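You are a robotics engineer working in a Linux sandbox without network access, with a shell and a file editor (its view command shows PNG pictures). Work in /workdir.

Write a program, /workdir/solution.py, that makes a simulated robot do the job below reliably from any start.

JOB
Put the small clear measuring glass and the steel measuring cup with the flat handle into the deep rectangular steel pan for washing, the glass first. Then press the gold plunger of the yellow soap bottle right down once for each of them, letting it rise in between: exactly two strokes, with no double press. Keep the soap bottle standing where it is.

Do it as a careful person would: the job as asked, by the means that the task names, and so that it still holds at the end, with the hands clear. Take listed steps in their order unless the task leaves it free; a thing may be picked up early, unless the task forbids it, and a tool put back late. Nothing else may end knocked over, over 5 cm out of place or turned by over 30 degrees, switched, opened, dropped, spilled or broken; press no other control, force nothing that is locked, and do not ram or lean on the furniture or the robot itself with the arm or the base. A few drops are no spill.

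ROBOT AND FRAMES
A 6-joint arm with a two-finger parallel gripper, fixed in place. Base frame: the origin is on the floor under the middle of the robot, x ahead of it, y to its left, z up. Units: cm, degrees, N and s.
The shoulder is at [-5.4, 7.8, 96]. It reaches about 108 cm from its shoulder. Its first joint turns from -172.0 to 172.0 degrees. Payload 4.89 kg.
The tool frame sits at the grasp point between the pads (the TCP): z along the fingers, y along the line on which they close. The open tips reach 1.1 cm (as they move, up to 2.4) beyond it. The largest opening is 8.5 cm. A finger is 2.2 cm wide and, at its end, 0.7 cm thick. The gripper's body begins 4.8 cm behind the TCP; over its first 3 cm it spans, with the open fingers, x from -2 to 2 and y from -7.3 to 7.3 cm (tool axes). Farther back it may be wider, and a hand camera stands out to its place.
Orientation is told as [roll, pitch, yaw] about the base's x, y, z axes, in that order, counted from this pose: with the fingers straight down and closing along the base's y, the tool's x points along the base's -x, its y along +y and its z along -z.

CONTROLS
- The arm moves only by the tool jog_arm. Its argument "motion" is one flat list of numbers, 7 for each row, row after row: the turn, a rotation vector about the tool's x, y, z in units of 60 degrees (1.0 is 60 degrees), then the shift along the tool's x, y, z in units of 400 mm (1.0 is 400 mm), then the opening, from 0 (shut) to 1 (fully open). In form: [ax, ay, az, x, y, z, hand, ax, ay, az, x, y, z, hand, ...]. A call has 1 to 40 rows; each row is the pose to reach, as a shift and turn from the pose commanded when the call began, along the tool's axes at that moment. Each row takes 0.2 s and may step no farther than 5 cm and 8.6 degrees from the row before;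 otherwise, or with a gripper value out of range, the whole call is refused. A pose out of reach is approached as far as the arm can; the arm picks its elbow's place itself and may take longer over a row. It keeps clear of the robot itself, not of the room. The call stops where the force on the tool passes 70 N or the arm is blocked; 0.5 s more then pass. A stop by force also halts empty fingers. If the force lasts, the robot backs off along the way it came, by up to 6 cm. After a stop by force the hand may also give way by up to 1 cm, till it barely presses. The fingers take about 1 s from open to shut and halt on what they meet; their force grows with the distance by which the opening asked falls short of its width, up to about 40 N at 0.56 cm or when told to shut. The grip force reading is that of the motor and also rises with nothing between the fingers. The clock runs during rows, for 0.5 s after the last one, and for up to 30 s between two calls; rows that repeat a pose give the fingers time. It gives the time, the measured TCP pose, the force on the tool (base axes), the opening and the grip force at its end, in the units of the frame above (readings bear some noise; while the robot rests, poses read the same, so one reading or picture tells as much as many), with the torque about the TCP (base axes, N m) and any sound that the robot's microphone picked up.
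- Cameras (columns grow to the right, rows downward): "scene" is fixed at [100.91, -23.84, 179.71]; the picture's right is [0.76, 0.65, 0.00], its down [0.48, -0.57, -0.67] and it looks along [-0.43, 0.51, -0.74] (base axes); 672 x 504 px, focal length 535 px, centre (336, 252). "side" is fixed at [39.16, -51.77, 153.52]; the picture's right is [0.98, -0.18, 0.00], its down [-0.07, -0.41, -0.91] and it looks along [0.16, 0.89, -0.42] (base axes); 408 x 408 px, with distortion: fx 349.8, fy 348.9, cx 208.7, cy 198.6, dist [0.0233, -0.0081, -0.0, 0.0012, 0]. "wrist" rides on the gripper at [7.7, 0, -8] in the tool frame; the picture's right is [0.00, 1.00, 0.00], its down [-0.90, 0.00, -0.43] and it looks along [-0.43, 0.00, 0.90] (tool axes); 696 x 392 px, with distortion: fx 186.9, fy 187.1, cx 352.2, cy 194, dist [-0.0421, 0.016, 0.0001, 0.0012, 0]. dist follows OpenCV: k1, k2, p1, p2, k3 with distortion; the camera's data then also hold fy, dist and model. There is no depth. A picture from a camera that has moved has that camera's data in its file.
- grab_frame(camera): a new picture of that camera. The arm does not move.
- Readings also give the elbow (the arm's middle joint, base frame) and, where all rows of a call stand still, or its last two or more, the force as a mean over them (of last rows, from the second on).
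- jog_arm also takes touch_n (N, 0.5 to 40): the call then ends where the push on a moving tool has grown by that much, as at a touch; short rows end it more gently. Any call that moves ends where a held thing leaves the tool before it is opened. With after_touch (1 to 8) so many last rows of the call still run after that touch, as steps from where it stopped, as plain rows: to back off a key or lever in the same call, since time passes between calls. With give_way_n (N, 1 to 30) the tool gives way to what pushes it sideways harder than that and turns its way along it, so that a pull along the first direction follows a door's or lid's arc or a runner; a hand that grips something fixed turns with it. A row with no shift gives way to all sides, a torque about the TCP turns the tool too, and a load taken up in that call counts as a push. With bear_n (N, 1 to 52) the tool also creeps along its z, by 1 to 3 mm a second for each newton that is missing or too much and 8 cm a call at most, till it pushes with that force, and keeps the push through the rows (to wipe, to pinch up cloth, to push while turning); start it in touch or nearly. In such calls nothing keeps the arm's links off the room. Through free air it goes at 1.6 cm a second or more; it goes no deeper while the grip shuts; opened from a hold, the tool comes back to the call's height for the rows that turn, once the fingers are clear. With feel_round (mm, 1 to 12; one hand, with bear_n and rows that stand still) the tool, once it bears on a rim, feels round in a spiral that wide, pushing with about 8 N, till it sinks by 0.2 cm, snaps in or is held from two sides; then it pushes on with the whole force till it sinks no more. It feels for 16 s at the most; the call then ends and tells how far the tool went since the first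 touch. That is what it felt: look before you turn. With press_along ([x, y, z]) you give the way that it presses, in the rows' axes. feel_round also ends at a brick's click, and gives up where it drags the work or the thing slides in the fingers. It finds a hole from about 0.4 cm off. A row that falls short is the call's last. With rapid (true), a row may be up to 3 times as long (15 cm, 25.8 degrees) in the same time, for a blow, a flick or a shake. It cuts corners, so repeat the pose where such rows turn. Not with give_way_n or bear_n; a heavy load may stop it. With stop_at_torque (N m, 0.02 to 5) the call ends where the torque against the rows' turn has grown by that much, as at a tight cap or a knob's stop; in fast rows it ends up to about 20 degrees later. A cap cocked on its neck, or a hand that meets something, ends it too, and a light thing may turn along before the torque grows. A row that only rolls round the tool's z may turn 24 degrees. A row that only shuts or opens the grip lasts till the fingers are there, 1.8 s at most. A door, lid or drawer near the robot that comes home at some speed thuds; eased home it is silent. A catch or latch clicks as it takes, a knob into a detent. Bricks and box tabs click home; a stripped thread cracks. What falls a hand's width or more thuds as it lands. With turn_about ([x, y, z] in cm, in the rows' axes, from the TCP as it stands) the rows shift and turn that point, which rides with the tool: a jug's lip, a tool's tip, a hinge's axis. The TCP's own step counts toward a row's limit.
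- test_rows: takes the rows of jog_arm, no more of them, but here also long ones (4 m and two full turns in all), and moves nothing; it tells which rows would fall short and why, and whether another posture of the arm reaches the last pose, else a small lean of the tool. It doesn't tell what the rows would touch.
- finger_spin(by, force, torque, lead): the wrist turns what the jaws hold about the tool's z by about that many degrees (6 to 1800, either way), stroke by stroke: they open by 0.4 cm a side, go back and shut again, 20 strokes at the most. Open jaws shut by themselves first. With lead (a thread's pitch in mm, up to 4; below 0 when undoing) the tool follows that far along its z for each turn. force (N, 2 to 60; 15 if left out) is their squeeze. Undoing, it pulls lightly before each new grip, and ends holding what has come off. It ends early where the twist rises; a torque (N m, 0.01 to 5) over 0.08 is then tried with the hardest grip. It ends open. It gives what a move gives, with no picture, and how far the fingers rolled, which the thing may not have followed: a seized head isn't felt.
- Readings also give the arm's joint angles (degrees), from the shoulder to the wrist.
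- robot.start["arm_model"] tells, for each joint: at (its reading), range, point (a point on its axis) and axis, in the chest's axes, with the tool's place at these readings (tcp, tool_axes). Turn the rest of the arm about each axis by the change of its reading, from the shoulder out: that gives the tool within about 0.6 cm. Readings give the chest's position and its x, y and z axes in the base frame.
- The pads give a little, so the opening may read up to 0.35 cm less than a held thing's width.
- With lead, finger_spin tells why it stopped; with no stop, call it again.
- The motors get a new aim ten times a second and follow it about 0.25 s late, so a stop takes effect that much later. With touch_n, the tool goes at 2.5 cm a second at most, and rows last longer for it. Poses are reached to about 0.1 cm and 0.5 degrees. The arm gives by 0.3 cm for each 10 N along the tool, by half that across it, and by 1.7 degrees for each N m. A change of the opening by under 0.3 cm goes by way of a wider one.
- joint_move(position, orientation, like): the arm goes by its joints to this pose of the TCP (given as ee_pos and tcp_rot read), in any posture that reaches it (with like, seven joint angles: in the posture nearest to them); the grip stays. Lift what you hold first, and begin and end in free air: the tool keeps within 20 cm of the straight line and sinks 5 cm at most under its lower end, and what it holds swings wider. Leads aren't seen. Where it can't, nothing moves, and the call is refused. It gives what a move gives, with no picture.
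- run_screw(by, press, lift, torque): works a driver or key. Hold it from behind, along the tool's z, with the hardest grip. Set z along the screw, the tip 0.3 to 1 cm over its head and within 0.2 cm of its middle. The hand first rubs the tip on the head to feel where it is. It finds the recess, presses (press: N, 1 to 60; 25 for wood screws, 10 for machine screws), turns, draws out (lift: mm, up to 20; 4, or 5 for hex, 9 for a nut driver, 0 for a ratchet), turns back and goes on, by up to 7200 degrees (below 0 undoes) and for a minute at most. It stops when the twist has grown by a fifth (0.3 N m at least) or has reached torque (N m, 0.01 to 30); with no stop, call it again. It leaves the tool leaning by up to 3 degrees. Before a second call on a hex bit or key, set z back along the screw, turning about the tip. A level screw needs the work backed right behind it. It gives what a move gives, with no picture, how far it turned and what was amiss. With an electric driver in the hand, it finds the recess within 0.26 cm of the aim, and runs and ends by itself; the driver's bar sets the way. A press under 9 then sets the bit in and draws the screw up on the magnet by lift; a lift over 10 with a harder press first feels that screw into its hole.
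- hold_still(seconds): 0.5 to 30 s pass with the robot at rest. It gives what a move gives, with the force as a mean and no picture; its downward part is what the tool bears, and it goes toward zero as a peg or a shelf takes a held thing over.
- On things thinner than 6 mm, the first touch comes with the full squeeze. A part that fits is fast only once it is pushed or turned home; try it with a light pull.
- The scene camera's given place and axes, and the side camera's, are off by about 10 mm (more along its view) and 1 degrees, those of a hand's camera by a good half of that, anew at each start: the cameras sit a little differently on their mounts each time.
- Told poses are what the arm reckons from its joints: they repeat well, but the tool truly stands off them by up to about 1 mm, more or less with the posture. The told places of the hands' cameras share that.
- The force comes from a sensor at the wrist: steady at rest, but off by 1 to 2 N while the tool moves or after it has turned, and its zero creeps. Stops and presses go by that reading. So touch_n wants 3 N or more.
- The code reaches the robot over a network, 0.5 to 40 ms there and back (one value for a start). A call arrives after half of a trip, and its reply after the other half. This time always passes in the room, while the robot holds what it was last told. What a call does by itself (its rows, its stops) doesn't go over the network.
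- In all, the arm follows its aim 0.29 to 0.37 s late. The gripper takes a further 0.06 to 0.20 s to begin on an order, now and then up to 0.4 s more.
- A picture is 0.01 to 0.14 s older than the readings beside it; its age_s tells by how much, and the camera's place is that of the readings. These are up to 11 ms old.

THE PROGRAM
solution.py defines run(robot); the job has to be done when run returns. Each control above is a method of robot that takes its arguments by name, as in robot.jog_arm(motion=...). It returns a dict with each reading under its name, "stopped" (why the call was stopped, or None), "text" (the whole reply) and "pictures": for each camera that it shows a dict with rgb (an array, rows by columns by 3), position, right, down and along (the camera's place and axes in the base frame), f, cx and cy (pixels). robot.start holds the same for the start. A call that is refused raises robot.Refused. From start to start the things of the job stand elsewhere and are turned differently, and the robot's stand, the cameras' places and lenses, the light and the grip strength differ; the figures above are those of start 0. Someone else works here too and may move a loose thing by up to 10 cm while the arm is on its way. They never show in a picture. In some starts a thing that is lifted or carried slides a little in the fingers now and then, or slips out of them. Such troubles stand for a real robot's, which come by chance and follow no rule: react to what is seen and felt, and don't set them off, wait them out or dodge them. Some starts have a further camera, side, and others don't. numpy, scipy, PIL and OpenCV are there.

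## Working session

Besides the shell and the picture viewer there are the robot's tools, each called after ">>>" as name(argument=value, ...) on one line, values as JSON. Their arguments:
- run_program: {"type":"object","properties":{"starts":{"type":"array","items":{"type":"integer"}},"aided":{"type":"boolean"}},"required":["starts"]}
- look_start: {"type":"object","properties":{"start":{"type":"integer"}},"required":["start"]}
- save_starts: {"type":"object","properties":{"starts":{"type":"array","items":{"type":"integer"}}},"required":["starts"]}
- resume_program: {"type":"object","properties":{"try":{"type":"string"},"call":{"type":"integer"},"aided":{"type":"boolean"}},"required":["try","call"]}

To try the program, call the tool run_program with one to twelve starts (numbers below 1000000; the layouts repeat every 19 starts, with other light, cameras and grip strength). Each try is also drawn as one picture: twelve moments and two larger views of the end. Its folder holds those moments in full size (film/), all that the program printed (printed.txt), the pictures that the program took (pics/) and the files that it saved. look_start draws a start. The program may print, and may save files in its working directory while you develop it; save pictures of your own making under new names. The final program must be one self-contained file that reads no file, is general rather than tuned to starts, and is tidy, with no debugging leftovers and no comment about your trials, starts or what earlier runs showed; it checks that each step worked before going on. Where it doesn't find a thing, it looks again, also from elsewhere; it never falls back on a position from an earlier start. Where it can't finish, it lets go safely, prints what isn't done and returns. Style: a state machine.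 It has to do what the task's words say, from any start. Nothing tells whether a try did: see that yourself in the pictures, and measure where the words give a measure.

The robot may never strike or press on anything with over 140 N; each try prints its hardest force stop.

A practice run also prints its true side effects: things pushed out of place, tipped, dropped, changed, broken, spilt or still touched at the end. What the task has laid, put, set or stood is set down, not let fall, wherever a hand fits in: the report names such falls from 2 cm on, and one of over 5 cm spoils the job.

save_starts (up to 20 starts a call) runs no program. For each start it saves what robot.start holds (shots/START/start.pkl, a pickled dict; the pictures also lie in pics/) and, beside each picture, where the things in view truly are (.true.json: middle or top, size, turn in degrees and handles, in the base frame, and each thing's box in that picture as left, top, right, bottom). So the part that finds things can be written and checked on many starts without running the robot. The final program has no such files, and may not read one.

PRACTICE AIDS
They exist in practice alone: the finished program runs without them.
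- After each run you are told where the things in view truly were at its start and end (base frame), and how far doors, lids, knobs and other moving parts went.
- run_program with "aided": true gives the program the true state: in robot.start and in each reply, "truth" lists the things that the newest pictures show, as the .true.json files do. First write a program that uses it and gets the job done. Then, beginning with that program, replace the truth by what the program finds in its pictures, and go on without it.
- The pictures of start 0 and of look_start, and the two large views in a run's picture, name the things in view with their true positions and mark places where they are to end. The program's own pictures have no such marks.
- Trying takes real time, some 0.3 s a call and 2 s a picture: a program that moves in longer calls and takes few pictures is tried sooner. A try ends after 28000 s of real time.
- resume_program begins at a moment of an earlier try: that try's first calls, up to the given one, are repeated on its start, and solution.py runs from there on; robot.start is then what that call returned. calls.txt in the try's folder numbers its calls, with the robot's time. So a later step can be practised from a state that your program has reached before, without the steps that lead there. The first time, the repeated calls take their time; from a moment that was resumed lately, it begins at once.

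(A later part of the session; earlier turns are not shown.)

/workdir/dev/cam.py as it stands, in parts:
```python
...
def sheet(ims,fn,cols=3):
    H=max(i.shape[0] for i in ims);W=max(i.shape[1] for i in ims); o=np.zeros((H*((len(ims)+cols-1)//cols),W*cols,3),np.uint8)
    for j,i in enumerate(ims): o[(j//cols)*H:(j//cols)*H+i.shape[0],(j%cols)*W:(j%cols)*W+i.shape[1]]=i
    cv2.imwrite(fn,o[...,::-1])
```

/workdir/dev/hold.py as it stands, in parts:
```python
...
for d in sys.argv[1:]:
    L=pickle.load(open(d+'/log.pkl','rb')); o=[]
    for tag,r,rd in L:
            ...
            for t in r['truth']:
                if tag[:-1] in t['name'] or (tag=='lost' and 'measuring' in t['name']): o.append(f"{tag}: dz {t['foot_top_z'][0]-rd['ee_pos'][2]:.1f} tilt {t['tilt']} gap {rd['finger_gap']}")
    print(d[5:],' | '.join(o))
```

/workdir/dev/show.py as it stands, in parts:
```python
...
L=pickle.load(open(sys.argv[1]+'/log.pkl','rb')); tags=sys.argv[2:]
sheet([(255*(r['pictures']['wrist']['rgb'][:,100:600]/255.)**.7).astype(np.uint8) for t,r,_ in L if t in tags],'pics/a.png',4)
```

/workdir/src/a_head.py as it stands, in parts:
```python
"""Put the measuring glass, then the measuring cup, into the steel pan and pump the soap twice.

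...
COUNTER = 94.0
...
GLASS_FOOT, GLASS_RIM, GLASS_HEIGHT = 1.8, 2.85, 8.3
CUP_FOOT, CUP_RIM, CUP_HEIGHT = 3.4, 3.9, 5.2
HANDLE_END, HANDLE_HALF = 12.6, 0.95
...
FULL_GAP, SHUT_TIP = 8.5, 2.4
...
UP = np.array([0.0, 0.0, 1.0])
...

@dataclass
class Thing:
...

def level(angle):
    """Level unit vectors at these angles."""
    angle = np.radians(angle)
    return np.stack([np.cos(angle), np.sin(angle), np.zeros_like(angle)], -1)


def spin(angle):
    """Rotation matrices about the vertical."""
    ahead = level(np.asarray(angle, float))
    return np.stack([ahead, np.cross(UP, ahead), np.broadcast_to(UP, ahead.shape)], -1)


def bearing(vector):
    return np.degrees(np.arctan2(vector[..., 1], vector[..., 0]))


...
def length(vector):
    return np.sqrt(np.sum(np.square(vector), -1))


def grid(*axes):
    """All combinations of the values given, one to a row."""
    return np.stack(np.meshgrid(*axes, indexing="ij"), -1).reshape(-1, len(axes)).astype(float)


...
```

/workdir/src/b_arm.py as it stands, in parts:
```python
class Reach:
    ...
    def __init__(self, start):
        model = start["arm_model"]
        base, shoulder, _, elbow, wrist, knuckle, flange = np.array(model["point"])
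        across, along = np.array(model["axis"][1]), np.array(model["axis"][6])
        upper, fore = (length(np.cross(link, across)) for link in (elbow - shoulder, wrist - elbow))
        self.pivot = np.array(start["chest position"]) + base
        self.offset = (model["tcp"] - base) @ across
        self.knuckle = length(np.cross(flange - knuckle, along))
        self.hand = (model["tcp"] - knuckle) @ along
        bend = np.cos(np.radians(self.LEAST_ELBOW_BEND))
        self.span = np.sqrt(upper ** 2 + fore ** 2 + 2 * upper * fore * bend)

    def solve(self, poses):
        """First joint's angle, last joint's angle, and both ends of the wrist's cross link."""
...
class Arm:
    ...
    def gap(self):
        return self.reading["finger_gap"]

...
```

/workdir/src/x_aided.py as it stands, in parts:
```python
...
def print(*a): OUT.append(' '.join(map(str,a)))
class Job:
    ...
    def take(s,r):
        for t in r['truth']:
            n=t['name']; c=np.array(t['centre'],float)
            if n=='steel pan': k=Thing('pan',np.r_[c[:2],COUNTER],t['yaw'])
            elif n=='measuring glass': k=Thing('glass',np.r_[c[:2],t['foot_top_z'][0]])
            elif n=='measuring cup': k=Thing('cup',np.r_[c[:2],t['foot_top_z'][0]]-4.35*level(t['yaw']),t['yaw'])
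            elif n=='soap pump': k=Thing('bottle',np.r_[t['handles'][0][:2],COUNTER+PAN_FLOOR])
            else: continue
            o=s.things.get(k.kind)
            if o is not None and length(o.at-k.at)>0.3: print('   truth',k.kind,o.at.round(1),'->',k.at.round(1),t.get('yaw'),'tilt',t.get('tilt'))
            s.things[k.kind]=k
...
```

```bash
cd /workdir; python3 - <<'EOF'
s=open('src/a_head.py').read()
a=s.index('@dataclass'); b=s.index('def level(')
s=s[:a]+'''@dataclass(frozen=True)
class Thing:
    """A thing's place: the spot it covers, its turn, and the way it rests there.

    With arrays for at and yaw it stands for many guesses at once.
    """
    kind: str
    at: np.ndarray
    yaw: float = 0.0
    rest: str = "upright"
    score: float = 0.0

    def frame(self):
        """Axes (as columns) and origin of the thing's own frame, which sits in its foot."""
        turn, origin = RESTS[self.kind][self.rest]
        yaw = spin(self.yaw)
        return yaw @ turn, self.at + yaw @ origin

    def to_base(self, points):
        axes, origin = self.frame()
        return points @ axes.T + origin

    def to_own(self, points):
        axes, origin = self.frame()
        return (points - origin) @ axes


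def on_side(foot, rim, height, roll):
    """Own frame of a tapered vessel that lies with its mouth toward x, rolled about its axis."""
    taper = np.arctan2(rim - foot, height)
    turn = Rotation.from_euler("zy", [np.radians(roll), np.pi / 2 - taper]).as_matrix()
    return turn, np.array([-height / 2, 0.0, foot])


UPRIGHT = (np.eye(3), np.zeros(3))
RESTS = {
    "pan": {"upright": UPRIGHT},
    "bottle": {"upright": UPRIGHT},
    "glass": {"upright": UPRIGHT, "lying": on_side(GLASS_FOOT, GLASS_RIM, GLASS_HEIGHT, 0)},
    "cup": {"upright": UPRIGHT,
            "lying left": on_side(CUP_FOOT, CUP_RIM, CUP_HEIGHT, 76),
            "lying right": on_side(CUP_FOOT, CUP_RIM, CUP_HEIGHT, -76),
            "upside down": (np.diag([1.0, -1.0, -1.0]), CUP_HEIGHT * UP)},
}


'''+s[b:]
s=s.replace("    return np.sqrt(np.sum(np.square(vector), -1))",'    return np.sqrt(np.einsum("...i,...i", vector, vector))')
open('src/a_head.py','w').write(s)
EOF
cat > src/d_outline.py <<'EOF'


def strokes(points, tangents, weights):
    """Edge points with their tangents and weights, as rows of seven numbers.

    A weight's sign tells on which side of the tangent the thing is the darker or more golden.
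    """
    shape = np.broadcast_shapes(points.shape[:-1], tangents.shape[:-1], np.shape(weights))
    rows = np.empty(shape + (7,), np.float32)
    rows[..., :3], rows[..., 3:6], rows[..., 6] = points, tangents, weights
    return rows


def joined(*parts):
    lead = np.broadcast_shapes(*(part.shape[:-2] for part in parts))
    return np.concatenate([np.broadcast_to(part, lead + part.shape[-2:]) for part in parts], -2)


def cone_outline(eye, low, high, count):
    """Top circle, bottom circle and two sides of a cone whose ends are (radius, height).

    Weights are 1 on the silhouette and 0 elsewhere, but -1 on the rest of the top circle.
    """
    slope = (high[0] - low[0]) / (high[1] - low[1])
    limit = (low[0] + slope * (eye[..., 2:] - low[1])) / np.maximum(length(eye[..., :2]), 1e-6)[..., None]
    toward = bearing(eye)[..., None]
    angles = np.linspace(0.0, 360.0, count, endpoint=False)
    facing = np.where(np.cos(np.radians(angles - toward)) > limit, 1.0, -1.0)
    top = strokes(high[0] * level(angles) + high[1] * UP, level(angles + 90), -facing)
    bottom = strokes(low[0] * level(angles) + low[1] * UP, level(angles + 90),
                     facing * (facing * (eye[..., 2:] - low[1]) > 0))[..., ::2, :]
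    side = np.repeat([1.0, -1.0], count // 4)
    heights = np.tile(np.linspace(low[1], high[1], count // 4 + 2)[1:-1], 2)[:, None]
    outward = level(toward + side * np.degrees(np.arccos(limit.clip(-1, 1))))
    sides = strokes((low[0] + slope * (heights - low[1])) * outward + heights * UP,
                    slope * outward + UP, side * (np.abs(limit) < 1))
    return top, bottom, sides


def faded(part, factor):
    return part * np.r_[np.ones(6), factor].astype(np.float32)


def rounded_box(inset, corner, height, count):
    """A level loop that follows the pan's rim at an inset."""
    half = PAN_HALF - inset - corner
    angles = np.concatenate([np.linspace(90.0 * k, 90.0 * k + 90.0, 8) for k in range(5)])[:33]
    centres = np.repeat([(1, 1), (-1, 1), (-1, -1), (1, -1), (1, 1)], 8, 0)[:33] * half
    loop = corner * level(angles) + np.c_[centres, np.full(33, height)]
    run = np.r_[0.0, np.cumsum(length(np.diff(loop, axis=0)))]
    spots = np.linspace(0.0, run[-1], count, endpoint=False)
    here, ahead = (np.stack([np.interp(spots + step, run, c) for c in loop.T], -1) for step in (0, 0.1))
    return strokes(here, (ahead - here) / 0.1, 1.0)


def handle_outline(count):
    along = np.linspace(0.08, 1.0, count)
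    x = CUP_RIM + along * (HANDLE_END - HANDLE_HALF - CUP_RIM)
    half = HANDLE_ROOT + along * (HANDLE_HALF - HANDLE_ROOT)
    edges = [strokes(np.c_[x, side * half, np.full(count, HANDLE_HEIGHT)], level(0.0), 1.0)
             for side in (1, -1)]
    angles = np.array([-50.0, 0.0, 50.0])
    end = HANDLE_HALF * level(angles) + (HANDLE_END - HANDLE_HALF, 0.0, HANDLE_HEIGHT)
    return joined(*edges, strokes(end, level(angles + 90), 1.0))


def outline(kind, eye, detail):
    """The edges that a thing shows to a camera at eye, all in the thing's own frame."""
    if kind == "pan":
        return joined(rounded_box(PAN_EDGE_OUT, PAN_CORNER, PAN_HEIGHT - PAN_EDGE_DROP, 20 * detail),
                      rounded_box(PAN_EDGE_IN, PAN_CORNER - 0.9, PAN_HEIGHT - PAN_LIP_DROP, 28 * detail))
    if kind == "bottle":
        head = (PLUNGER_RADIUS, PLUNGER_HEIGHT - PLUNGER_THICK), (PLUNGER_RADIUS, PLUNGER_HEIGHT)
        top, bottom, sides = cone_outline(eye, *head, 12 * detail)
        top[..., 6] = np.maximum(top[..., 6], 0)
        collar = cone_outline(eye, (COLLAR_RADIUS, COLLAR_LOW), (COLLAR_RADIUS, COLLAR_HIGH), 8 * detail)
        return joined(top, faded(bottom, 0.5), faded(sides, 0.5), faded(collar[2], 0.5))
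    if kind == "glass":
        top, bottom, sides = cone_outline(eye, (GLASS_FOOT, 0), (GLASS_RIM, GLASS_HEIGHT), 20 * detail)
        return joined(top, faded(bottom, 0.3), faded(sides, 1.3))
    top, bottom, sides = cone_outline(eye, (CUP_FOOT, 0), (CUP_RIM - CUP_BEAD, CUP_HEIGHT - CUP_BEAD), 20 * detail)
    return joined(top, faded(sides, 0.3), handle_outline(5 * detail))
EOF
cat > src/e_sight.py <<'EOF'


class View:
    """One picture of the wrist camera, with the edge maps made from it."""
    CHANNEL = {"pan": "light", "cup": "light", "glass": "shade", "bottle": "gold"}
    FAINT = {"light": 0.02, "shade": 0.012, "gold": 0.012}

    def __init__(self, picture, gap, mount):
        self.rgb = picture["rgb"]
        self.told_axes = np.array([picture["right"], picture["down"], picture["along"]], float)
        self.told_eye = np.array(picture["position"], float)
        self.focal = np.array([picture["f"], picture.get("fy", picture["f"])], np.float32)
        self.centre = np.array([picture["cx"], picture["cy"]], np.float32)
        self.dist = [float(k) for k in picture.get("dist", np.zeros(5))]
        self.mount = mount
        self.free = self._beside_hand(gap)
        self.maps = {}

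    @property
    def axes(self):
        return Rotation.from_rotvec(self.mount[3:], degrees=True).as_matrix() @ self.told_axes

    @property
    def eye(self):
        return self.told_eye + self.mount[:3] @ self.told_axes

    def pixels(self, points):
        """Columns and rows of points that are given in the camera's axes."""
        depth = np.maximum(points[..., 2], 0.5)
        x, y = (points[..., 0] / depth).clip(-3, 3), (points[..., 1] / depth).clip(-3, 3)
        k1, k2, p1, p2, k3 = self.dist
        r2 = x * x + y * y
        gain = 1 + r2 * (k1 + r2 * (k2 + r2 * k3))
        bent = (x * gain + 2 * p1 * x * y + p2 * (r2 + 2 * x * x),
                y * gain + 2 * p2 * x * y + p1 * (r2 + 2 * y * y))
        return np.stack(bent, -1) * self.focal + self.centre

    def _beside_hand(self, gap):
        """1 where the picture shows the room, 0 where it may show the hand."""
        free = np.zeros(self.rgb.shape[:2], np.float32)
        free[3:-3, 3:-3] = 1
        inner, tip = gap / 2 - 0.25, finger_tip(gap) + 0.35
        parts = [((-1.3, 1.3), (inner, inner + 1.4), (tip, tip - 4.2)),
                 ((-1.6, 2.1), (inner, inner + 3.5), (tip - 4.2, -4.5)),
                 ((-2.0, 2.2), (0, 8.0), (-4.6, -6.5))]
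        for part in parts:
            for side in (1, -1):
                corners = (grid(*part) * (1, side, 1) - CAMERA_PLACE) @ CAMERA_AXES.T
                cv2.fillConvexPoly(free, cv2.convexHull(self.pixels(corners).astype(np.int32)), 0)
        return free

    def gradient(self, channel):
        if channel not in self.maps:
            red, green, blue = np.moveaxis(self.rgb.astype(np.float32), -1, 0)
            total = red + green + blue
            if channel == "gold":
                image = (np.minimum(red, 1.4 * green) - blue) / (total + 60)
            else:
                image = -np.log(total + 30)
            image = cv2.GaussianBlur(image, (0, 0), 1.0)
            self.maps[channel] = np.dstack([cv2.Sobel(image, cv2.CV_32F, *order, scale=1 / 8)
                                            for order in ((1, 0), (0, 1))])
        return self.maps[channel]

    def directions(self, channel, blur):
        """Edge directions of about unit length, spread by the blur; for light, of either sign."""
        if (channel, blur) not in self.maps:
            gradient = self.gradient(channel)
            x, y = np.moveaxis(gradient / np.hypot(length(gradient), self.FAINT[channel])[..., None], -1, 0)
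            field = np.dstack([x * x - y * y, 2 * x * y] if channel == "light" else [x, y])
            field *= self.free[..., None]
            if blur:
                field = cv2.GaussianBlur(field, (0, 0), blur) * np.hypot(1, blur / 2.5).astype(np.float32)
            self.maps[channel, blur] = np.dstack([field, self.free])
        return self.maps[channel, blur]

    def edges(self, thing, detail):
        """Pixel places, normals and weights of the edges that the thing would show here."""
        axes, origin = thing.frame()
        eye = np.einsum("...i,...ij->...j", self.eye - origin, axes).astype(np.float32)
        rows = outline(thing.kind, eye, detail)
        turn = np.swapaxes(self.axes @ axes, -1, -2).astype(np.float32)
        points = (rows[..., :3] - eye[..., None, :]) @ turn
        normals = np.cross(points, rows[..., 3:6] @ turn)[..., :2]
        normals /= length(normals)[..., None] + 1e-6
        return self.pixels(points), normals, rows[..., 6] * (points[..., 2] > 3)

    def match(self, things, slack, detail):
        """For many guesses: the summed agreement of picture and outline, and the weight in view."""
        channel = self.CHANNEL[things.kind]
        blur = 0.5 * slack * self.focal[0] / np.percentile(length(things.at - self.eye), 30)
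        field = self.directions(channel, round(float(blur) * 2) / 2)
        places, normals, weights = self.edges(things, detail)
        seen = cv2.remap(field, places, None, cv2.INTER_LINEAR)
        x, y = np.moveaxis(normals, -1, 0)
        if channel == "light":
            x, y, weights = x * x - y * y, 2 * x * y, np.abs(weights)
        agreement = (seen[..., 0] * x + seen[..., 1] * y) * weights
        return agreement.sum(-1), (seen[..., 2] * np.abs(weights)).sum(-1), np.abs(weights).sum(-1)

    def offsets(self, thing, window):
        """How far along each outline normal the nearest clear edge lies, and how sure that is."""
        channel = self.CHANNEL[thing.kind]
        places, normals, weights = self.edges(thing, FINE)
        steps = np.arange(-2 * window, 2 * window + 0.1, 0.25, dtype=np.float32)
        rays = places[:, None] + steps[:, None] * normals[:, None]
        gradient = cv2.remap(self.gradient(channel), rays, None, cv2.INTER_CUBIC)
        across = np.einsum("ijk,ik->ij", gradient, normals) * np.sign(weights)[:, None]
        across = np.abs(across) if channel == "light" else np.maximum(across, 0)
        clear = (across / np.hypot(length(gradient), self.FAINT[channel])) ** 3
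        peak = (across > np.roll(across, 1, 1)) & (across >= np.roll(across, -1, 1))
        merit = clear * across ** 0.25 * peak * np.exp(-0.5 * (steps / window) ** 2)
        merit *= cv2.remap(self.free, rays, None, cv2.INTER_NEAREST)
        best = np.arange(len(places)), merit.argmax(1)
        return steps[best[1]], clear[best] * (merit[best] > 0) * np.abs(weights)


FINE = 3


def scores(things, views, slack=0.0, detail=FINE):
    """How well each guess fits the views, from about 0 to 1."""
    parts = []
    for first in range(0, len(things.at), 4000):
        some = replace(things, at=things.at[first:first + 4000], yaw=things.yaw[first:first + 4000])
        agreement, seen, whole = np.array([view.match(some, slack, detail) for view in views]).sum(0)
        parts.append(agreement / np.maximum(seen, whole * max(0.3, 0.7 / len(views))))
    return np.concatenate(parts)


def scored(thing, views):
    guess = replace(thing, at=thing.at[None], yaw=np.array([thing.yaw]))
    return replace(thing, score=float(scores(guess, views)[0]))


def fit(things, views, mount=None):
    """Slide the things' outlines onto the pictured edges; if given, adjust the camera mount too."""
    spread = np.r_[np.tile([3.0, 3.0, 15.0], len(things)), np.full(0 if mount is None else 6, 0.5)]
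    state = np.r_[np.zeros(3 * len(things)), [] if mount is None else mount]

    def placed(values):
        if mount is not None:
            mount[:] = values[-6:]
        return [replace(thing, at=thing.at + (x, y, 0), yaw=thing.yaw + turn)
                for thing, (x, y, turn) in zip(things, values[:3 * len(things)].reshape(-1, 3))]

    def drawn(values):
        parts = [view.edges(thing, FINE) for thing in placed(values) for view in views]
        return [np.concatenate(column) for column in zip(*parts)]

    for window in (4.0, 3.0, 2.0, 1.5, 1.5) if mount is None else (5.0, 4.0, 3.0, 2.0, 2.0, 1.5, 1.5):
        found = [view.offsets(thing, window) for thing in placed(state) for view in views]
        offsets, sureness = np.concatenate(found, 1)
        places, normals, _ = drawn(state)
        slopes = np.stack([np.sum((drawn(state + 0.02 * unit)[0] - places) * normals, 1) / 0.02
                           for unit in np.eye(len(state))], 1)
        step = np.zeros(len(state))
        for _ in range(4):
            weights = 0.2 * sureness / (1 + ((offsets - slopes @ step) / (0.6 * window)) ** 2)
            step = np.linalg.solve(slopes.T @ (slopes * weights[:, None]) + np.diag(spread ** -2.0),
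                                   slopes.T @ (weights * offsets) - state / spread ** 2)
        state = state + step
    return [scored(thing, views) for thing in placed(state)]
EOF
cat > src/a2_const.py <<'EOF'

PAN_EDGE_OUT, PAN_EDGE_DROP, PAN_EDGE_IN, PAN_LIP_DROP = 0.0, 0.2, 1.4, 0.2
HANDLE_ROOT, HANDLE_HEIGHT, CUP_BEAD = 0.7, 5.1, 0.1
PLUNGER_THICK, COLLAR_RADIUS, COLLAR_LOW, COLLAR_HIGH = 0.8, 1.3, 12.3, 14.0
CAMERA_PLACE = np.array([7.7, 0.0, -8.0])
CAMERA_AXES = np.array([[0.0, 1.0, 0.0], [-0.903, 0.0, -0.43], [-0.43, 0.0, 0.903]])
def finger_tip(gap):
    return SHUT_TIP - 1.3 * (gap / FULL_GAP) ** 2
EOF
cat > dev/data.py <<'EOF'
import pickle,glob,sys,numpy as np
sys.path.insert(0,'/workdir/dev')
import vis as S
from vis import *
from cam import sheet
def truth(r,old=None):
    o=dict(old or {})
    for t in r['truth']:
        n=t['name']; c=np.array(t['centre'],float)
        if n=='steel pan': k=Thing('pan',np.r_[c[:2],COUNTER],t['yaw'])
        elif n=='measuring glass': k=Thing('glass',np.r_[c[:2],t['foot_top_z'][0]],0.,'upright',t['tilt'])
        elif n=='measuring cup': k=Thing('cup',np.r_[c[:2],t['foot_top_z'][0]]-4.35*level(t['yaw']),t['yaw'],'upright',t['tilt'])
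        elif n=='soap pump': k=Thing('bottle',np.r_[t['handles'][0][:2],COUNTER+PAN_FLOOR])
        else: continue
        o[k.kind]=k
    return o
def load(d):
    L=pickle.load(open(d+'/log.pkl','rb')); mount=np.zeros(6); out=[]; T={}
    for tag,r,rd in L:
        T=truth(r,T)
        if tag!='start': out.append((tag,View(r['pictures']['wrist'],rd['finger_gap'],mount),T))
    return mount,out
def overlay(v,things,size=400,pad=14,gamma=.65,mask=False):
    E=[v.edges(t,3) for t in things]; a=np.vstack([e[0] for e in E]); H,W=v.rgb.shape[:2]
    box=np.clip(np.r_[a.min(0)-pad,a.max(0)+pad].astype(int),0,[W,H,W,H])
    if mask or box[2]-box[0]<5 or box[3]-box[1]<5: box=np.array([0,0,W,H])
    im=v.rgb*(0.6+0.4*v.free[...,None]) if mask else v.rgb
    im=im[box[1]:box[3],box[0]:box[2]]; k=size/max(im.shape[:2])
    im=cv2.resize((255*(im/255.)**gamma).astype(np.uint8),None,fx=k,fy=k,interpolation=cv2.INTER_CUBIC)
    for p,n,w in E:
        for q,ww in zip(p,w):
            if ww: cv2.circle(im,tuple(np.round((q-box[:2]+.5)*k-.5).astype(int).tolist()),1,(255,0,0) if ww>0 else (0,255,255),-1)
    return im
EOF
cat > dev/mk.sh <<'EOF'
cd /workdir; cat src/a_head.py src/a2_const.py src/b_arm.py src/c_plan.py src/d_outline.py src/e_sight.py > dev/vis.py
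EOF
bash dev/mk.sh; cat > dev/t1.py <<'EOF'
from data import *
import time
np.set_printoptions(suppress=True,precision=2)
ims=[]
for d in sorted(glob.glob('runs/00[45]_*')):
    m,V=load(d); vs=[v for t,v,T in V if t in('survey','pan')]; T=V[6][2]
    t0=time.time(); r=fit([T[k] for k in ('pan','cup','glass','bottle')],vs,m)
    print(d[5:],m,*[f"{t.kind} {(t.at-T[t.kind].at)[:2]} {t.yaw-T[t.kind].yaw:.1f} s{t.score:.2f}" for t in r],round(time.time()-t0,1))
    if d.endswith('start3'):
        D={t:(v,T) for t,v,T in V}
        ims+=[overlay(vs[1],r,mask=True,size=500),overlay(D['pump2'][0],r[3:],mask=True,size=500),overlay(vs[5],r[:1],size=500)]
        ims+=[overlay(D[t][0],[D[t][1][k]],size=500) for t,k in [('glass1','glass'),('glass3','glass'),('cup2','cup'),('cup3','cup'),('pump1','bottle'),('pump2','bottle')]]
sheet(ims,'pics/a.png',3)
EOF
python3 dev/t1.py
```

```text
004_start0 [ 0.06 -0.48 -0.59  0.31  0.16  0.24] pan [ 0.05 -0.17] -0.4 s0.77 cup [-0.06 -0.36] -0.4 s0.57 glass [-0.39 -0.19] -0.2 s-0.20 bottle [-2.23  1.21] 0.0 s0.13 2.0
004_start3 [ 0.78  0.01 -0.06  0.7  -0.14 -0.13] pan [0.03 0.06] 0.0 s0.79 cup [0.14 0.13] -1.4 s0.52 glass [0.65 0.05] -0.3 s-0.19 bottle [-1.28  2.13] -0.1 s0.15 2.3
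004_start7 [-0.17  0.29 -0.25  0.37  0.43 -0.08] pan [ 0.08 -0.08] -0.5 s0.75 cup [ 0.17 -0.24] 0.9 s0.55 glass [-0.88  0.24] 0.2 s-0.10 bottle [ 0.39 -1.4 ] 0.0 s-0.14 2.2
005_start20 [-0.21  0.4  -1.75  0.28  0.14 -0.21] pan [-0.12  0.14] -0.3 s0.74 cup [-0.04  0.11] -2.1 s0.58 glass [-0.73 -0.15] 2.7 s-0.20 bottle [0.51 2.51] 0.2 s0.21 2.2
005_start21 [-0.03  0.03 -0.77 -0.07  0.42  0.12] pan [-0.09  0.01] -0.0 s0.82 cup [-0.22 -0.07] -0.6 s0.64 glass [-0.38  0.11] -0.2 s-0.24 bottle [ 0.29 -0.95] -0.0 s-0.06 2.3
005_start22 [ 0.5  -0.11  0.2   0.71 -0.19  0.01] pan [-0.03 -0.15] -0.1 s0.78 cup [-0.08 -0.19] -1.2 s0.62 glass [-0.01 -0.21] -0.1 s-0.25 bottle [-1.97  1.45] -0.3 s0.14 2.3
005_start23 [ 0.11 -0.25  0.06  0.26 -0.27  0.11] pan [ 0.18 -0.04] -0.1 s0.81 cup [ 0.08 -0.02] -1.3 s0.66 glass [ 0.1  -0.18] -0.2 s-0.18 bottle [-2.06  1.46] 0.0 s0.11 2.3
005_start24 [ 0.17  0.28  0.24  0.41  0.22 -0.21] pan [ 0.11 -0.05] -0.0 s0.78 cup [0.01 0.03] -0.5 s0.67 glass [ 0.07 -0.03] -4.2 s-0.12 bottle [ 2.26 -1.05] -0.1 s-0.04 2.0
005_start25 [ 0.48 -0.58 -0.37  0.33  0.29  0.04] pan [-0.1   0.09] -0.1 s0.80 cup [-0.18  0.22] -1.0 s0.58 glass [-0.26  0.07] -0.4 s-0.41 bottle [ 0.35 -1.08] 0.1 s-0.07 1.9
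005_start26 [ 0.66  0.28 -1.05  0.24 -0.03  0.62] pan [-0.17  0.3 ] 0.1 s0.78 cup [0.12 0.4 ] 1.8 s0.58 glass [-0.48  0.57] 2.4 s-0.20 bottle [0.82 2.32] -0.1 s0.16 2.1
005_start27 [ 0.34 -0.03  0.42  0.09 -0.34  0.22] pan [0.12 0.01] 0.0 s0.79 cup [ 0.02 -0.04] -0.2 s0.63 glass [0.33 0.01] -2.6 s-0.05 bottle [-0.33  0.68] -0.7 s-0.24 2.0
005_start28 [-0.21  0.39  0.29 -0.17  0.28  0.2 ] pan [0.08 0.06] -0.2 s0.79 cup [-0.05 -0.07] -0.3 s0.64 glass [-0.22 -0.01] -1.4 s-0.20 bottle [ 1.22 -2.59] 0.0 s0.13 2.2
005_start29 [-0.11 -0.6  -0.48 -0.18  0.49 -0.43] pan [-0.2   0.04] -0.5 s0.75 cup [-0.18 -0.04] 1.4 s0.51 glass [-0.55 -0.03] -2.9 s-0.40 bottle [ 0.62 -2.94] -0.1 s0.10 2.1
```

View /workdir/pics/a.png

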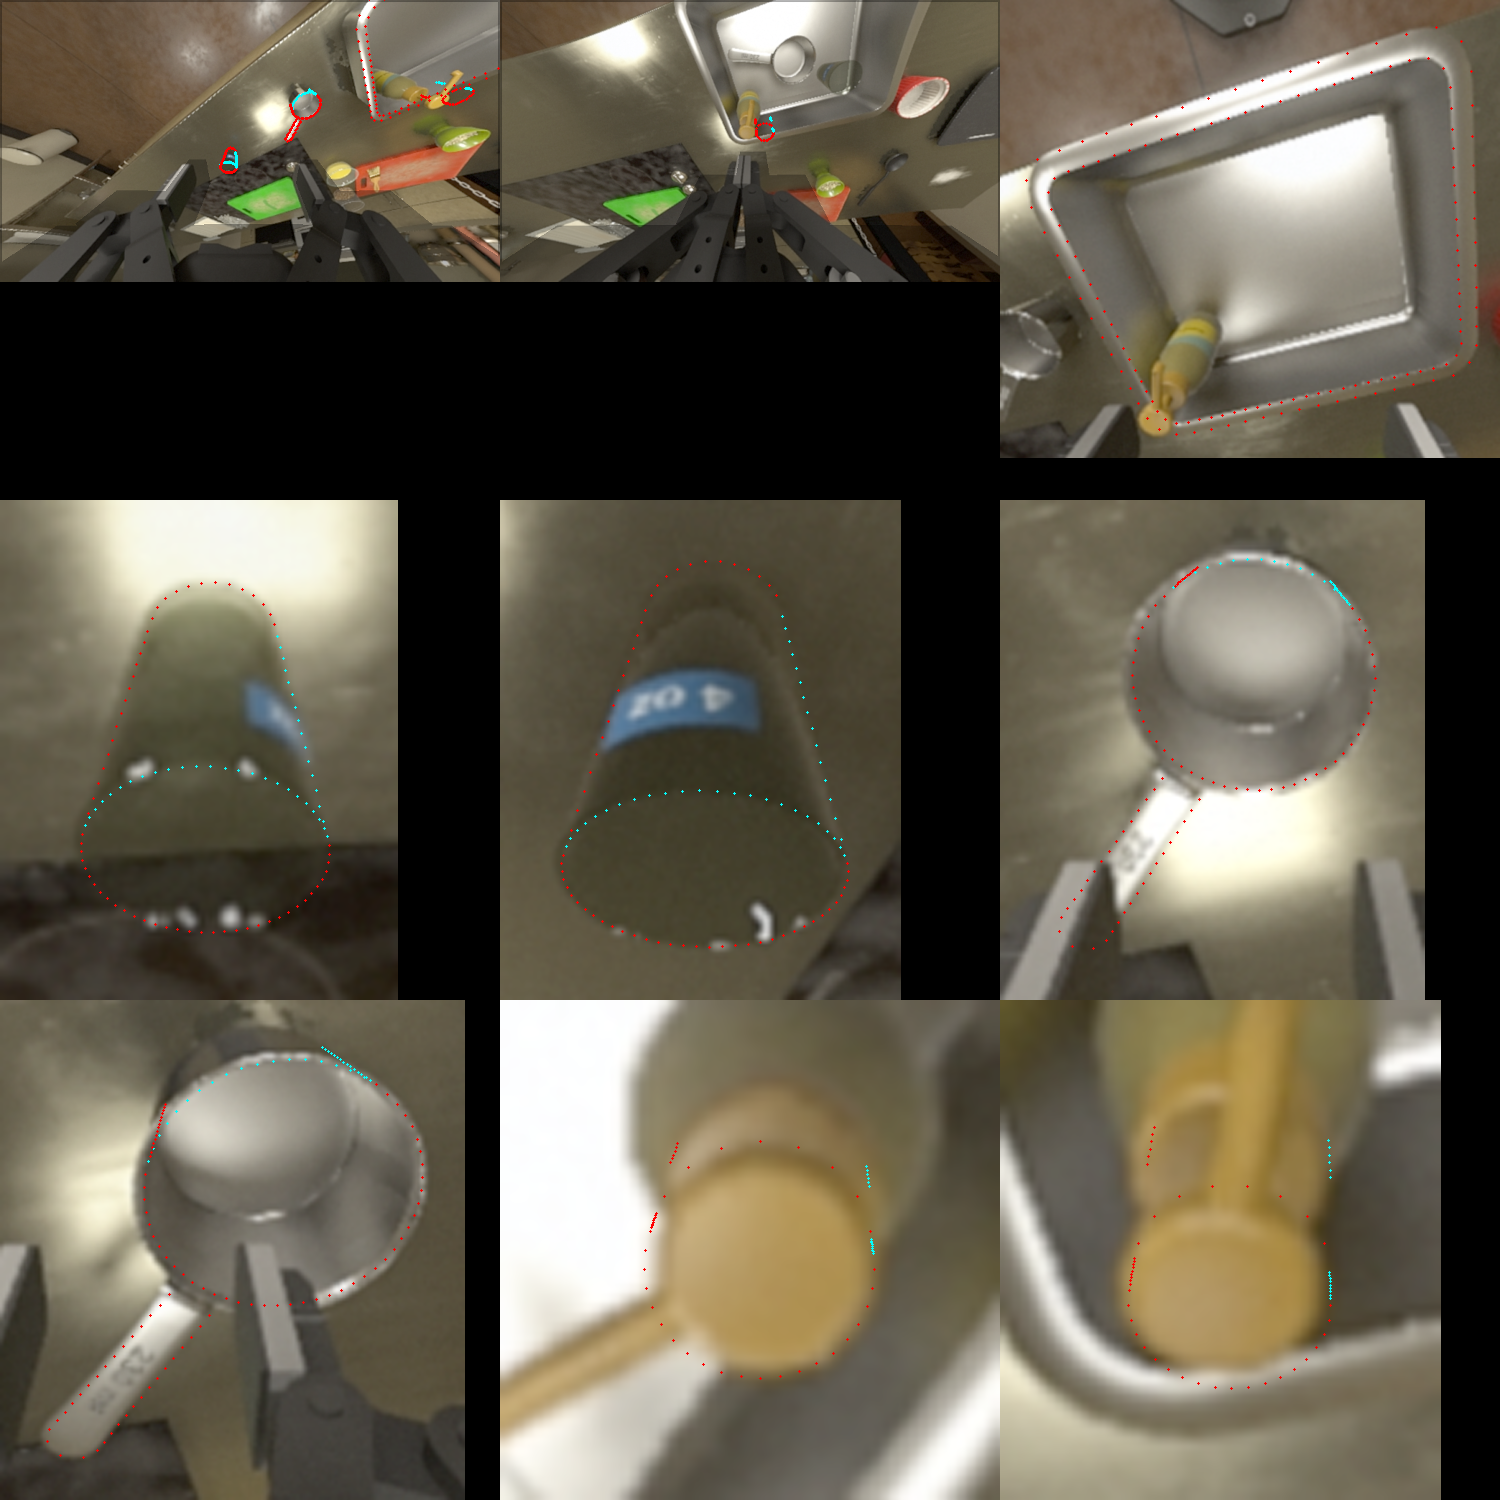

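```bash
cd /workdir && ls -la . src dev runs | head -100 && wc -l src/*.py && cat src/a_head.py src/a2_const.py
```

```text
.:
total 60
drwxr-xr-x  8 agent agent  4096 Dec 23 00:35 .
drwxr-xr-x 22 root  root   4096 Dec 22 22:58 ..
drwxr-xr-x  2 agent agent  4096 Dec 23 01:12 dev
drwxr-xr-x  2 agent agent  4096 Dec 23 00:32 pics
drwxr-xr-x 23 agent agent  4096 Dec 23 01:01 runs
drwxr-xr-x 22 agent agent  4096 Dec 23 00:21 shots
-rw-r--r--  1 agent agent 24770 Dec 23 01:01 solution.py
drwxr-xr-x  2 agent agent  4096 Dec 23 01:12 src
drwxr-xr-x  3 agent agent  4096 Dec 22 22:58 start0

dev:
total 84
drwxr-xr-x 2 agent agent  4096 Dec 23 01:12 .
drwxr-xr-x 8 agent agent  4096 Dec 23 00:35 ..
-rw-r--r-- 1 agent agent  2711 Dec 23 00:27 base.py
-rw-r--r-- 1 agent agent   236 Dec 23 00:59 brief.sh
-rw-r--r-- 1 agent agent  2222 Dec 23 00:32 cam.py
-rw-r--r-- 1 agent agent  1677 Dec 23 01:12 data.py
-rw-r--r-- 1 agent agent   426 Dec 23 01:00 hold.py
-rw-r--r-- 1 agent agent  1558 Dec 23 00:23 kin.py
-rw-r--r-- 1 agent agent   716 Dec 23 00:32 m1.py
-rw-r--r-- 1 agent agent   119 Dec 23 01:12 mk.sh
-rw-r--r-- 1 agent agent   967 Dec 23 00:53 plan_all.py
-rw-r--r-- 1 agent agent   231 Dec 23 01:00 show.py
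-rw-r--r-- 1 agent agent   811 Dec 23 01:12 t1.py
-rw-r--r-- 1 agent agent 32591 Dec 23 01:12 vis.py

runs:
total 92
drwxr-xr-x 23 agent agent 4096 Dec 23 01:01 .
drwxr-xr-x  8 agent agent 4096 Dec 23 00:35 ..
drwxr-xr-x  4 agent agent 4096 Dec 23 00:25 002_start0
drwxr-xr-x  4 agent agent 4096 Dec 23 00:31 003_start6
drwxr-xr-x  4 agent agent 4096 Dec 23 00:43 004_start0
drwxr-xr-x  4 agent agent 4096 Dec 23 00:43 004_start3
drwxr-xr-x  4 agent agent 4096 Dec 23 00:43 004_start7
drwxr-xr-x  4 agent agent 4096 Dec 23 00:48 005_start20
drwxr-xr-x  4 agent agent 4096 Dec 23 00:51 005_start21
drwxr-xr-x  4 agent agent 4096 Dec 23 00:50 005_start22
drwxr-xr-x  4 agent agent 4096 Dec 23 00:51 005_start23
drwxr-xr-x  4 agent agent 4096 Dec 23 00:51 005_start24
drwxr-xr-x  4 agent agent 4096 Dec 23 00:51 005_start25
drwxr-xr-x  4 agent agent 4096 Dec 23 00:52 005_start26
drwxr-xr-x  4 agent agent 4096 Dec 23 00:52 005_start27
drwxr-xr-x  4 agent agent 4096 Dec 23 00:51 005_start28
drwxr-xr-x  4 agent agent 4096 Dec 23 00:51 005_start29
drwxr-xr-x  4 agent agent 4096 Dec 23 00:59 006_start0
drwxr-xr-x  4 agent agent 4096 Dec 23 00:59 006_start21
drwxr-xr-x  4 agent agent 4096 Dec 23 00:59 006_start25
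drwxr-xr-x  4 agent agent 4096 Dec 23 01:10 007_start0
drwxr-xr-x  4 agent agent 4096 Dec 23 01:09 007_start21
drwxr-xr-x  4 agent agent 4096 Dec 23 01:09 007_start33

src:
total 68
drwxr-xr-x 2 agent agent 4096 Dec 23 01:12 .
drwxr-xr-x 8 agent agent 4096 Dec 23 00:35 ..
-rw-r--r-- 1 agent agent  405 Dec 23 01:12 a2_const.py
-rw-r--r-- 1 agent agent 4432 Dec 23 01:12 a_head.py
-rw-r--r-- 1 agent agent 5361 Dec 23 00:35 b_arm.py
-rw-r--r-- 1 agent agent 9590 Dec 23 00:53 c_plan.py
-rw-r--r-- 1 agent agent 4309 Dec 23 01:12 d_outline.py
-rw-r--r-- 1 agent agent 8494 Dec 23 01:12 e_sight.py
-rw-r--r-- 1 agent agent 5389 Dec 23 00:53 x_aided.py
    8 src/a2_const.py
  138 src/a_head.py
  123 src/b_arm.py
  188 src/c_plan.py
   82 src/d_outline.py
  163 src/e_sight.py
   95 src/x_aided.py
  797 total
"""Put the measuring glass, then the measuring cup, into the steel pan and pump the soap twice.

Lengths are in cm, angles in degrees, forces in N, places in the base frame.
A hand pose is [x, y, z, heading, lean]: the fingers close along a level line, the wrist
camera sits on the side named by the heading, and the fingers lean toward that side.
"""
from dataclasses import dataclass, replace

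import cv2
import numpy as np
from scipy.spatial.transform import Rotation

# Shapes of the work, with heights counted from each thing's foot.
COUNTER = 94.0
PAN_HALF, PAN_CORNER, PAN_HEIGHT, PAN_FLOOR = np.array([16.25, 13.25]), 3.0, 10.0, 0.4
PAN_FLANGE, PAN_FOOT_INSET = 1.4, 2.4
GLASS_FOOT, GLASS_RIM, GLASS_HEIGHT = 1.8, 2.85, 8.3
CUP_FOOT, CUP_RIM, CUP_HEIGHT = 3.4, 3.9, 5.2
HANDLE_END, HANDLE_HALF = 12.6, 0.95
BOTTLE_RADIUS, NOZZLE_REACH = 2.5, 5.0
PLUNGER_RADIUS, PLUNGER_HEIGHT, STROKE = 1.25, 17.1, 1.2

# The hand.
FULL_GAP, SHUT_TIP = 8.5, 2.4
FINGERS_DOWN = np.diag([-1.0, 1.0, -1.0])
UP = np.array([0.0, 0.0, 1.0])
TRAVEL_HEIGHT = COUNTER + 26.0


class Trouble(Exception):
    """A step cannot be carried out as planned."""


@dataclass(frozen=True)
class Thing:
    """A thing's place: the spot it covers, its turn, and the way it rests there.

    With arrays for at and yaw it stands for many guesses at once.
    """
    kind: str
    at: np.ndarray
    yaw: float = 0.0
    rest: str = "upright"
    score: float = 0.0

    def frame(self):
        """Axes (as columns) and origin of the thing's own frame, which sits in its foot."""
        turn, origin = RESTS[self.kind][self.rest]
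        yaw = spin(self.yaw)
        return yaw @ turn, self.at + yaw @ origin

    def to_base(self, points):
        axes, origin = self.frame()
        return points @ axes.T + origin

    def to_own(self, points):
        axes, origin = self.frame()
        return (points - origin) @ axes


def on_side(foot, rim, height, roll):
    """Own frame of a tapered vessel that lies with its mouth toward x, rolled about its axis."""
    taper = np.arctan2(rim - foot, height)
    turn = Rotation.from_euler("zy", [np.radians(roll), np.pi / 2 - taper]).as_matrix()
    return turn, np.array([-height / 2, 0.0, foot])


UPRIGHT = (np.eye(3), np.zeros(3))
RESTS = {
    "pan": {"upright": UPRIGHT},
    "bottle": {"upright": UPRIGHT},
    "glass": {"upright": UPRIGHT, "lying": on_side(GLASS_FOOT, GLASS_RIM, GLASS_HEIGHT, 0)},
    "cup": {"upright": UPRIGHT,
            "lying left": on_side(CUP_FOOT, CUP_RIM, CUP_HEIGHT, 76),
            "lying right": on_side(CUP_FOOT, CUP_RIM, CUP_HEIGHT, -76),
            "upside down": (np.diag([1.0, -1.0, -1.0]), CUP_HEIGHT * UP)},
}


def level(angle):
    """Level unit vectors at these angles."""
    angle = np.radians(angle)
    return np.stack([np.cos(angle), np.sin(angle), np.zeros_like(angle)], -1)


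def spin(angle):
    """Rotation matrices about the vertical."""
    ahead = level(np.asarray(angle, float))
    return np.stack([ahead, np.cross(UP, ahead), np.broadcast_to(UP, ahead.shape)], -1)


def bearing(vector):
    return np.degrees(np.arctan2(vector[..., 1], vector[..., 0]))


def wrap(angle):
    return (angle + 180.0) % 360.0 - 180.0


def length(vector):
    return np.sqrt(np.einsum("...i,...i", vector, vector))


def grid(*axes):
    """All combinations of the values given, one to a row."""
    return np.stack(np.meshgrid(*axes, indexing="ij"), -1).reshape(-1, len(axes)).astype(float)


def hand_axes(pose):
    """The tool's axes, as matrix columns, for one or many hand poses."""
    ahead = level(pose[..., 3])
    lean = np.radians(pose[..., 4:5])
    x = np.cos(lean) * ahead + np.sin(lean) * UP
    z = np.sin(lean) * ahead - np.cos(lean) * UP
    return np.stack([x, np.cross(z, x), z], -1)


def shifted(pose, shift):
    moved = np.array(pose, float)
    moved[..., :3] += shift
    return moved


def backed(pose, distance):
    """The pose drawn back along the fingers."""
    return shifted(pose, -distance * hand_axes(pose)[..., 2])


def line(start, end):
    """Poses along a straight move, close enough together to be rows of a jog."""
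    change = np.abs(end - start)
    steps = max(length(change[:3]) / 2.5, (change[3] + change[4]) / 5.0, 1.0)
    return np.linspace(start, end, int(np.ceil(steps)) + 1)


def polyline(*corners):
    legs = [line(a, b)[1:] for a, b in zip(corners, corners[1:])]
    return np.vstack([corners[0]] + legs)

PAN_EDGE_OUT, PAN_EDGE_DROP, PAN_EDGE_IN, PAN_LIP_DROP = 0.0, 0.2, 1.4, 0.2
HANDLE_ROOT, HANDLE_HEIGHT, CUP_BEAD = 0.7, 5.1, 0.1
PLUNGER_THICK, COLLAR_RADIUS, COLLAR_LOW, COLLAR_HIGH = 0.8, 1.3, 12.3, 14.0
CAMERA_PLACE = np.array([7.7, 0.0, -8.0])
CAMERA_AXES = np.array([[0.0, 1.0, 0.0], [-0.903, 0.0, -0.43], [-0.43, 0.0, 0.903]])
def finger_tip(gap):
    return SHUT_TIP - 1.3 * (gap / FULL_GAP) ** 2
```

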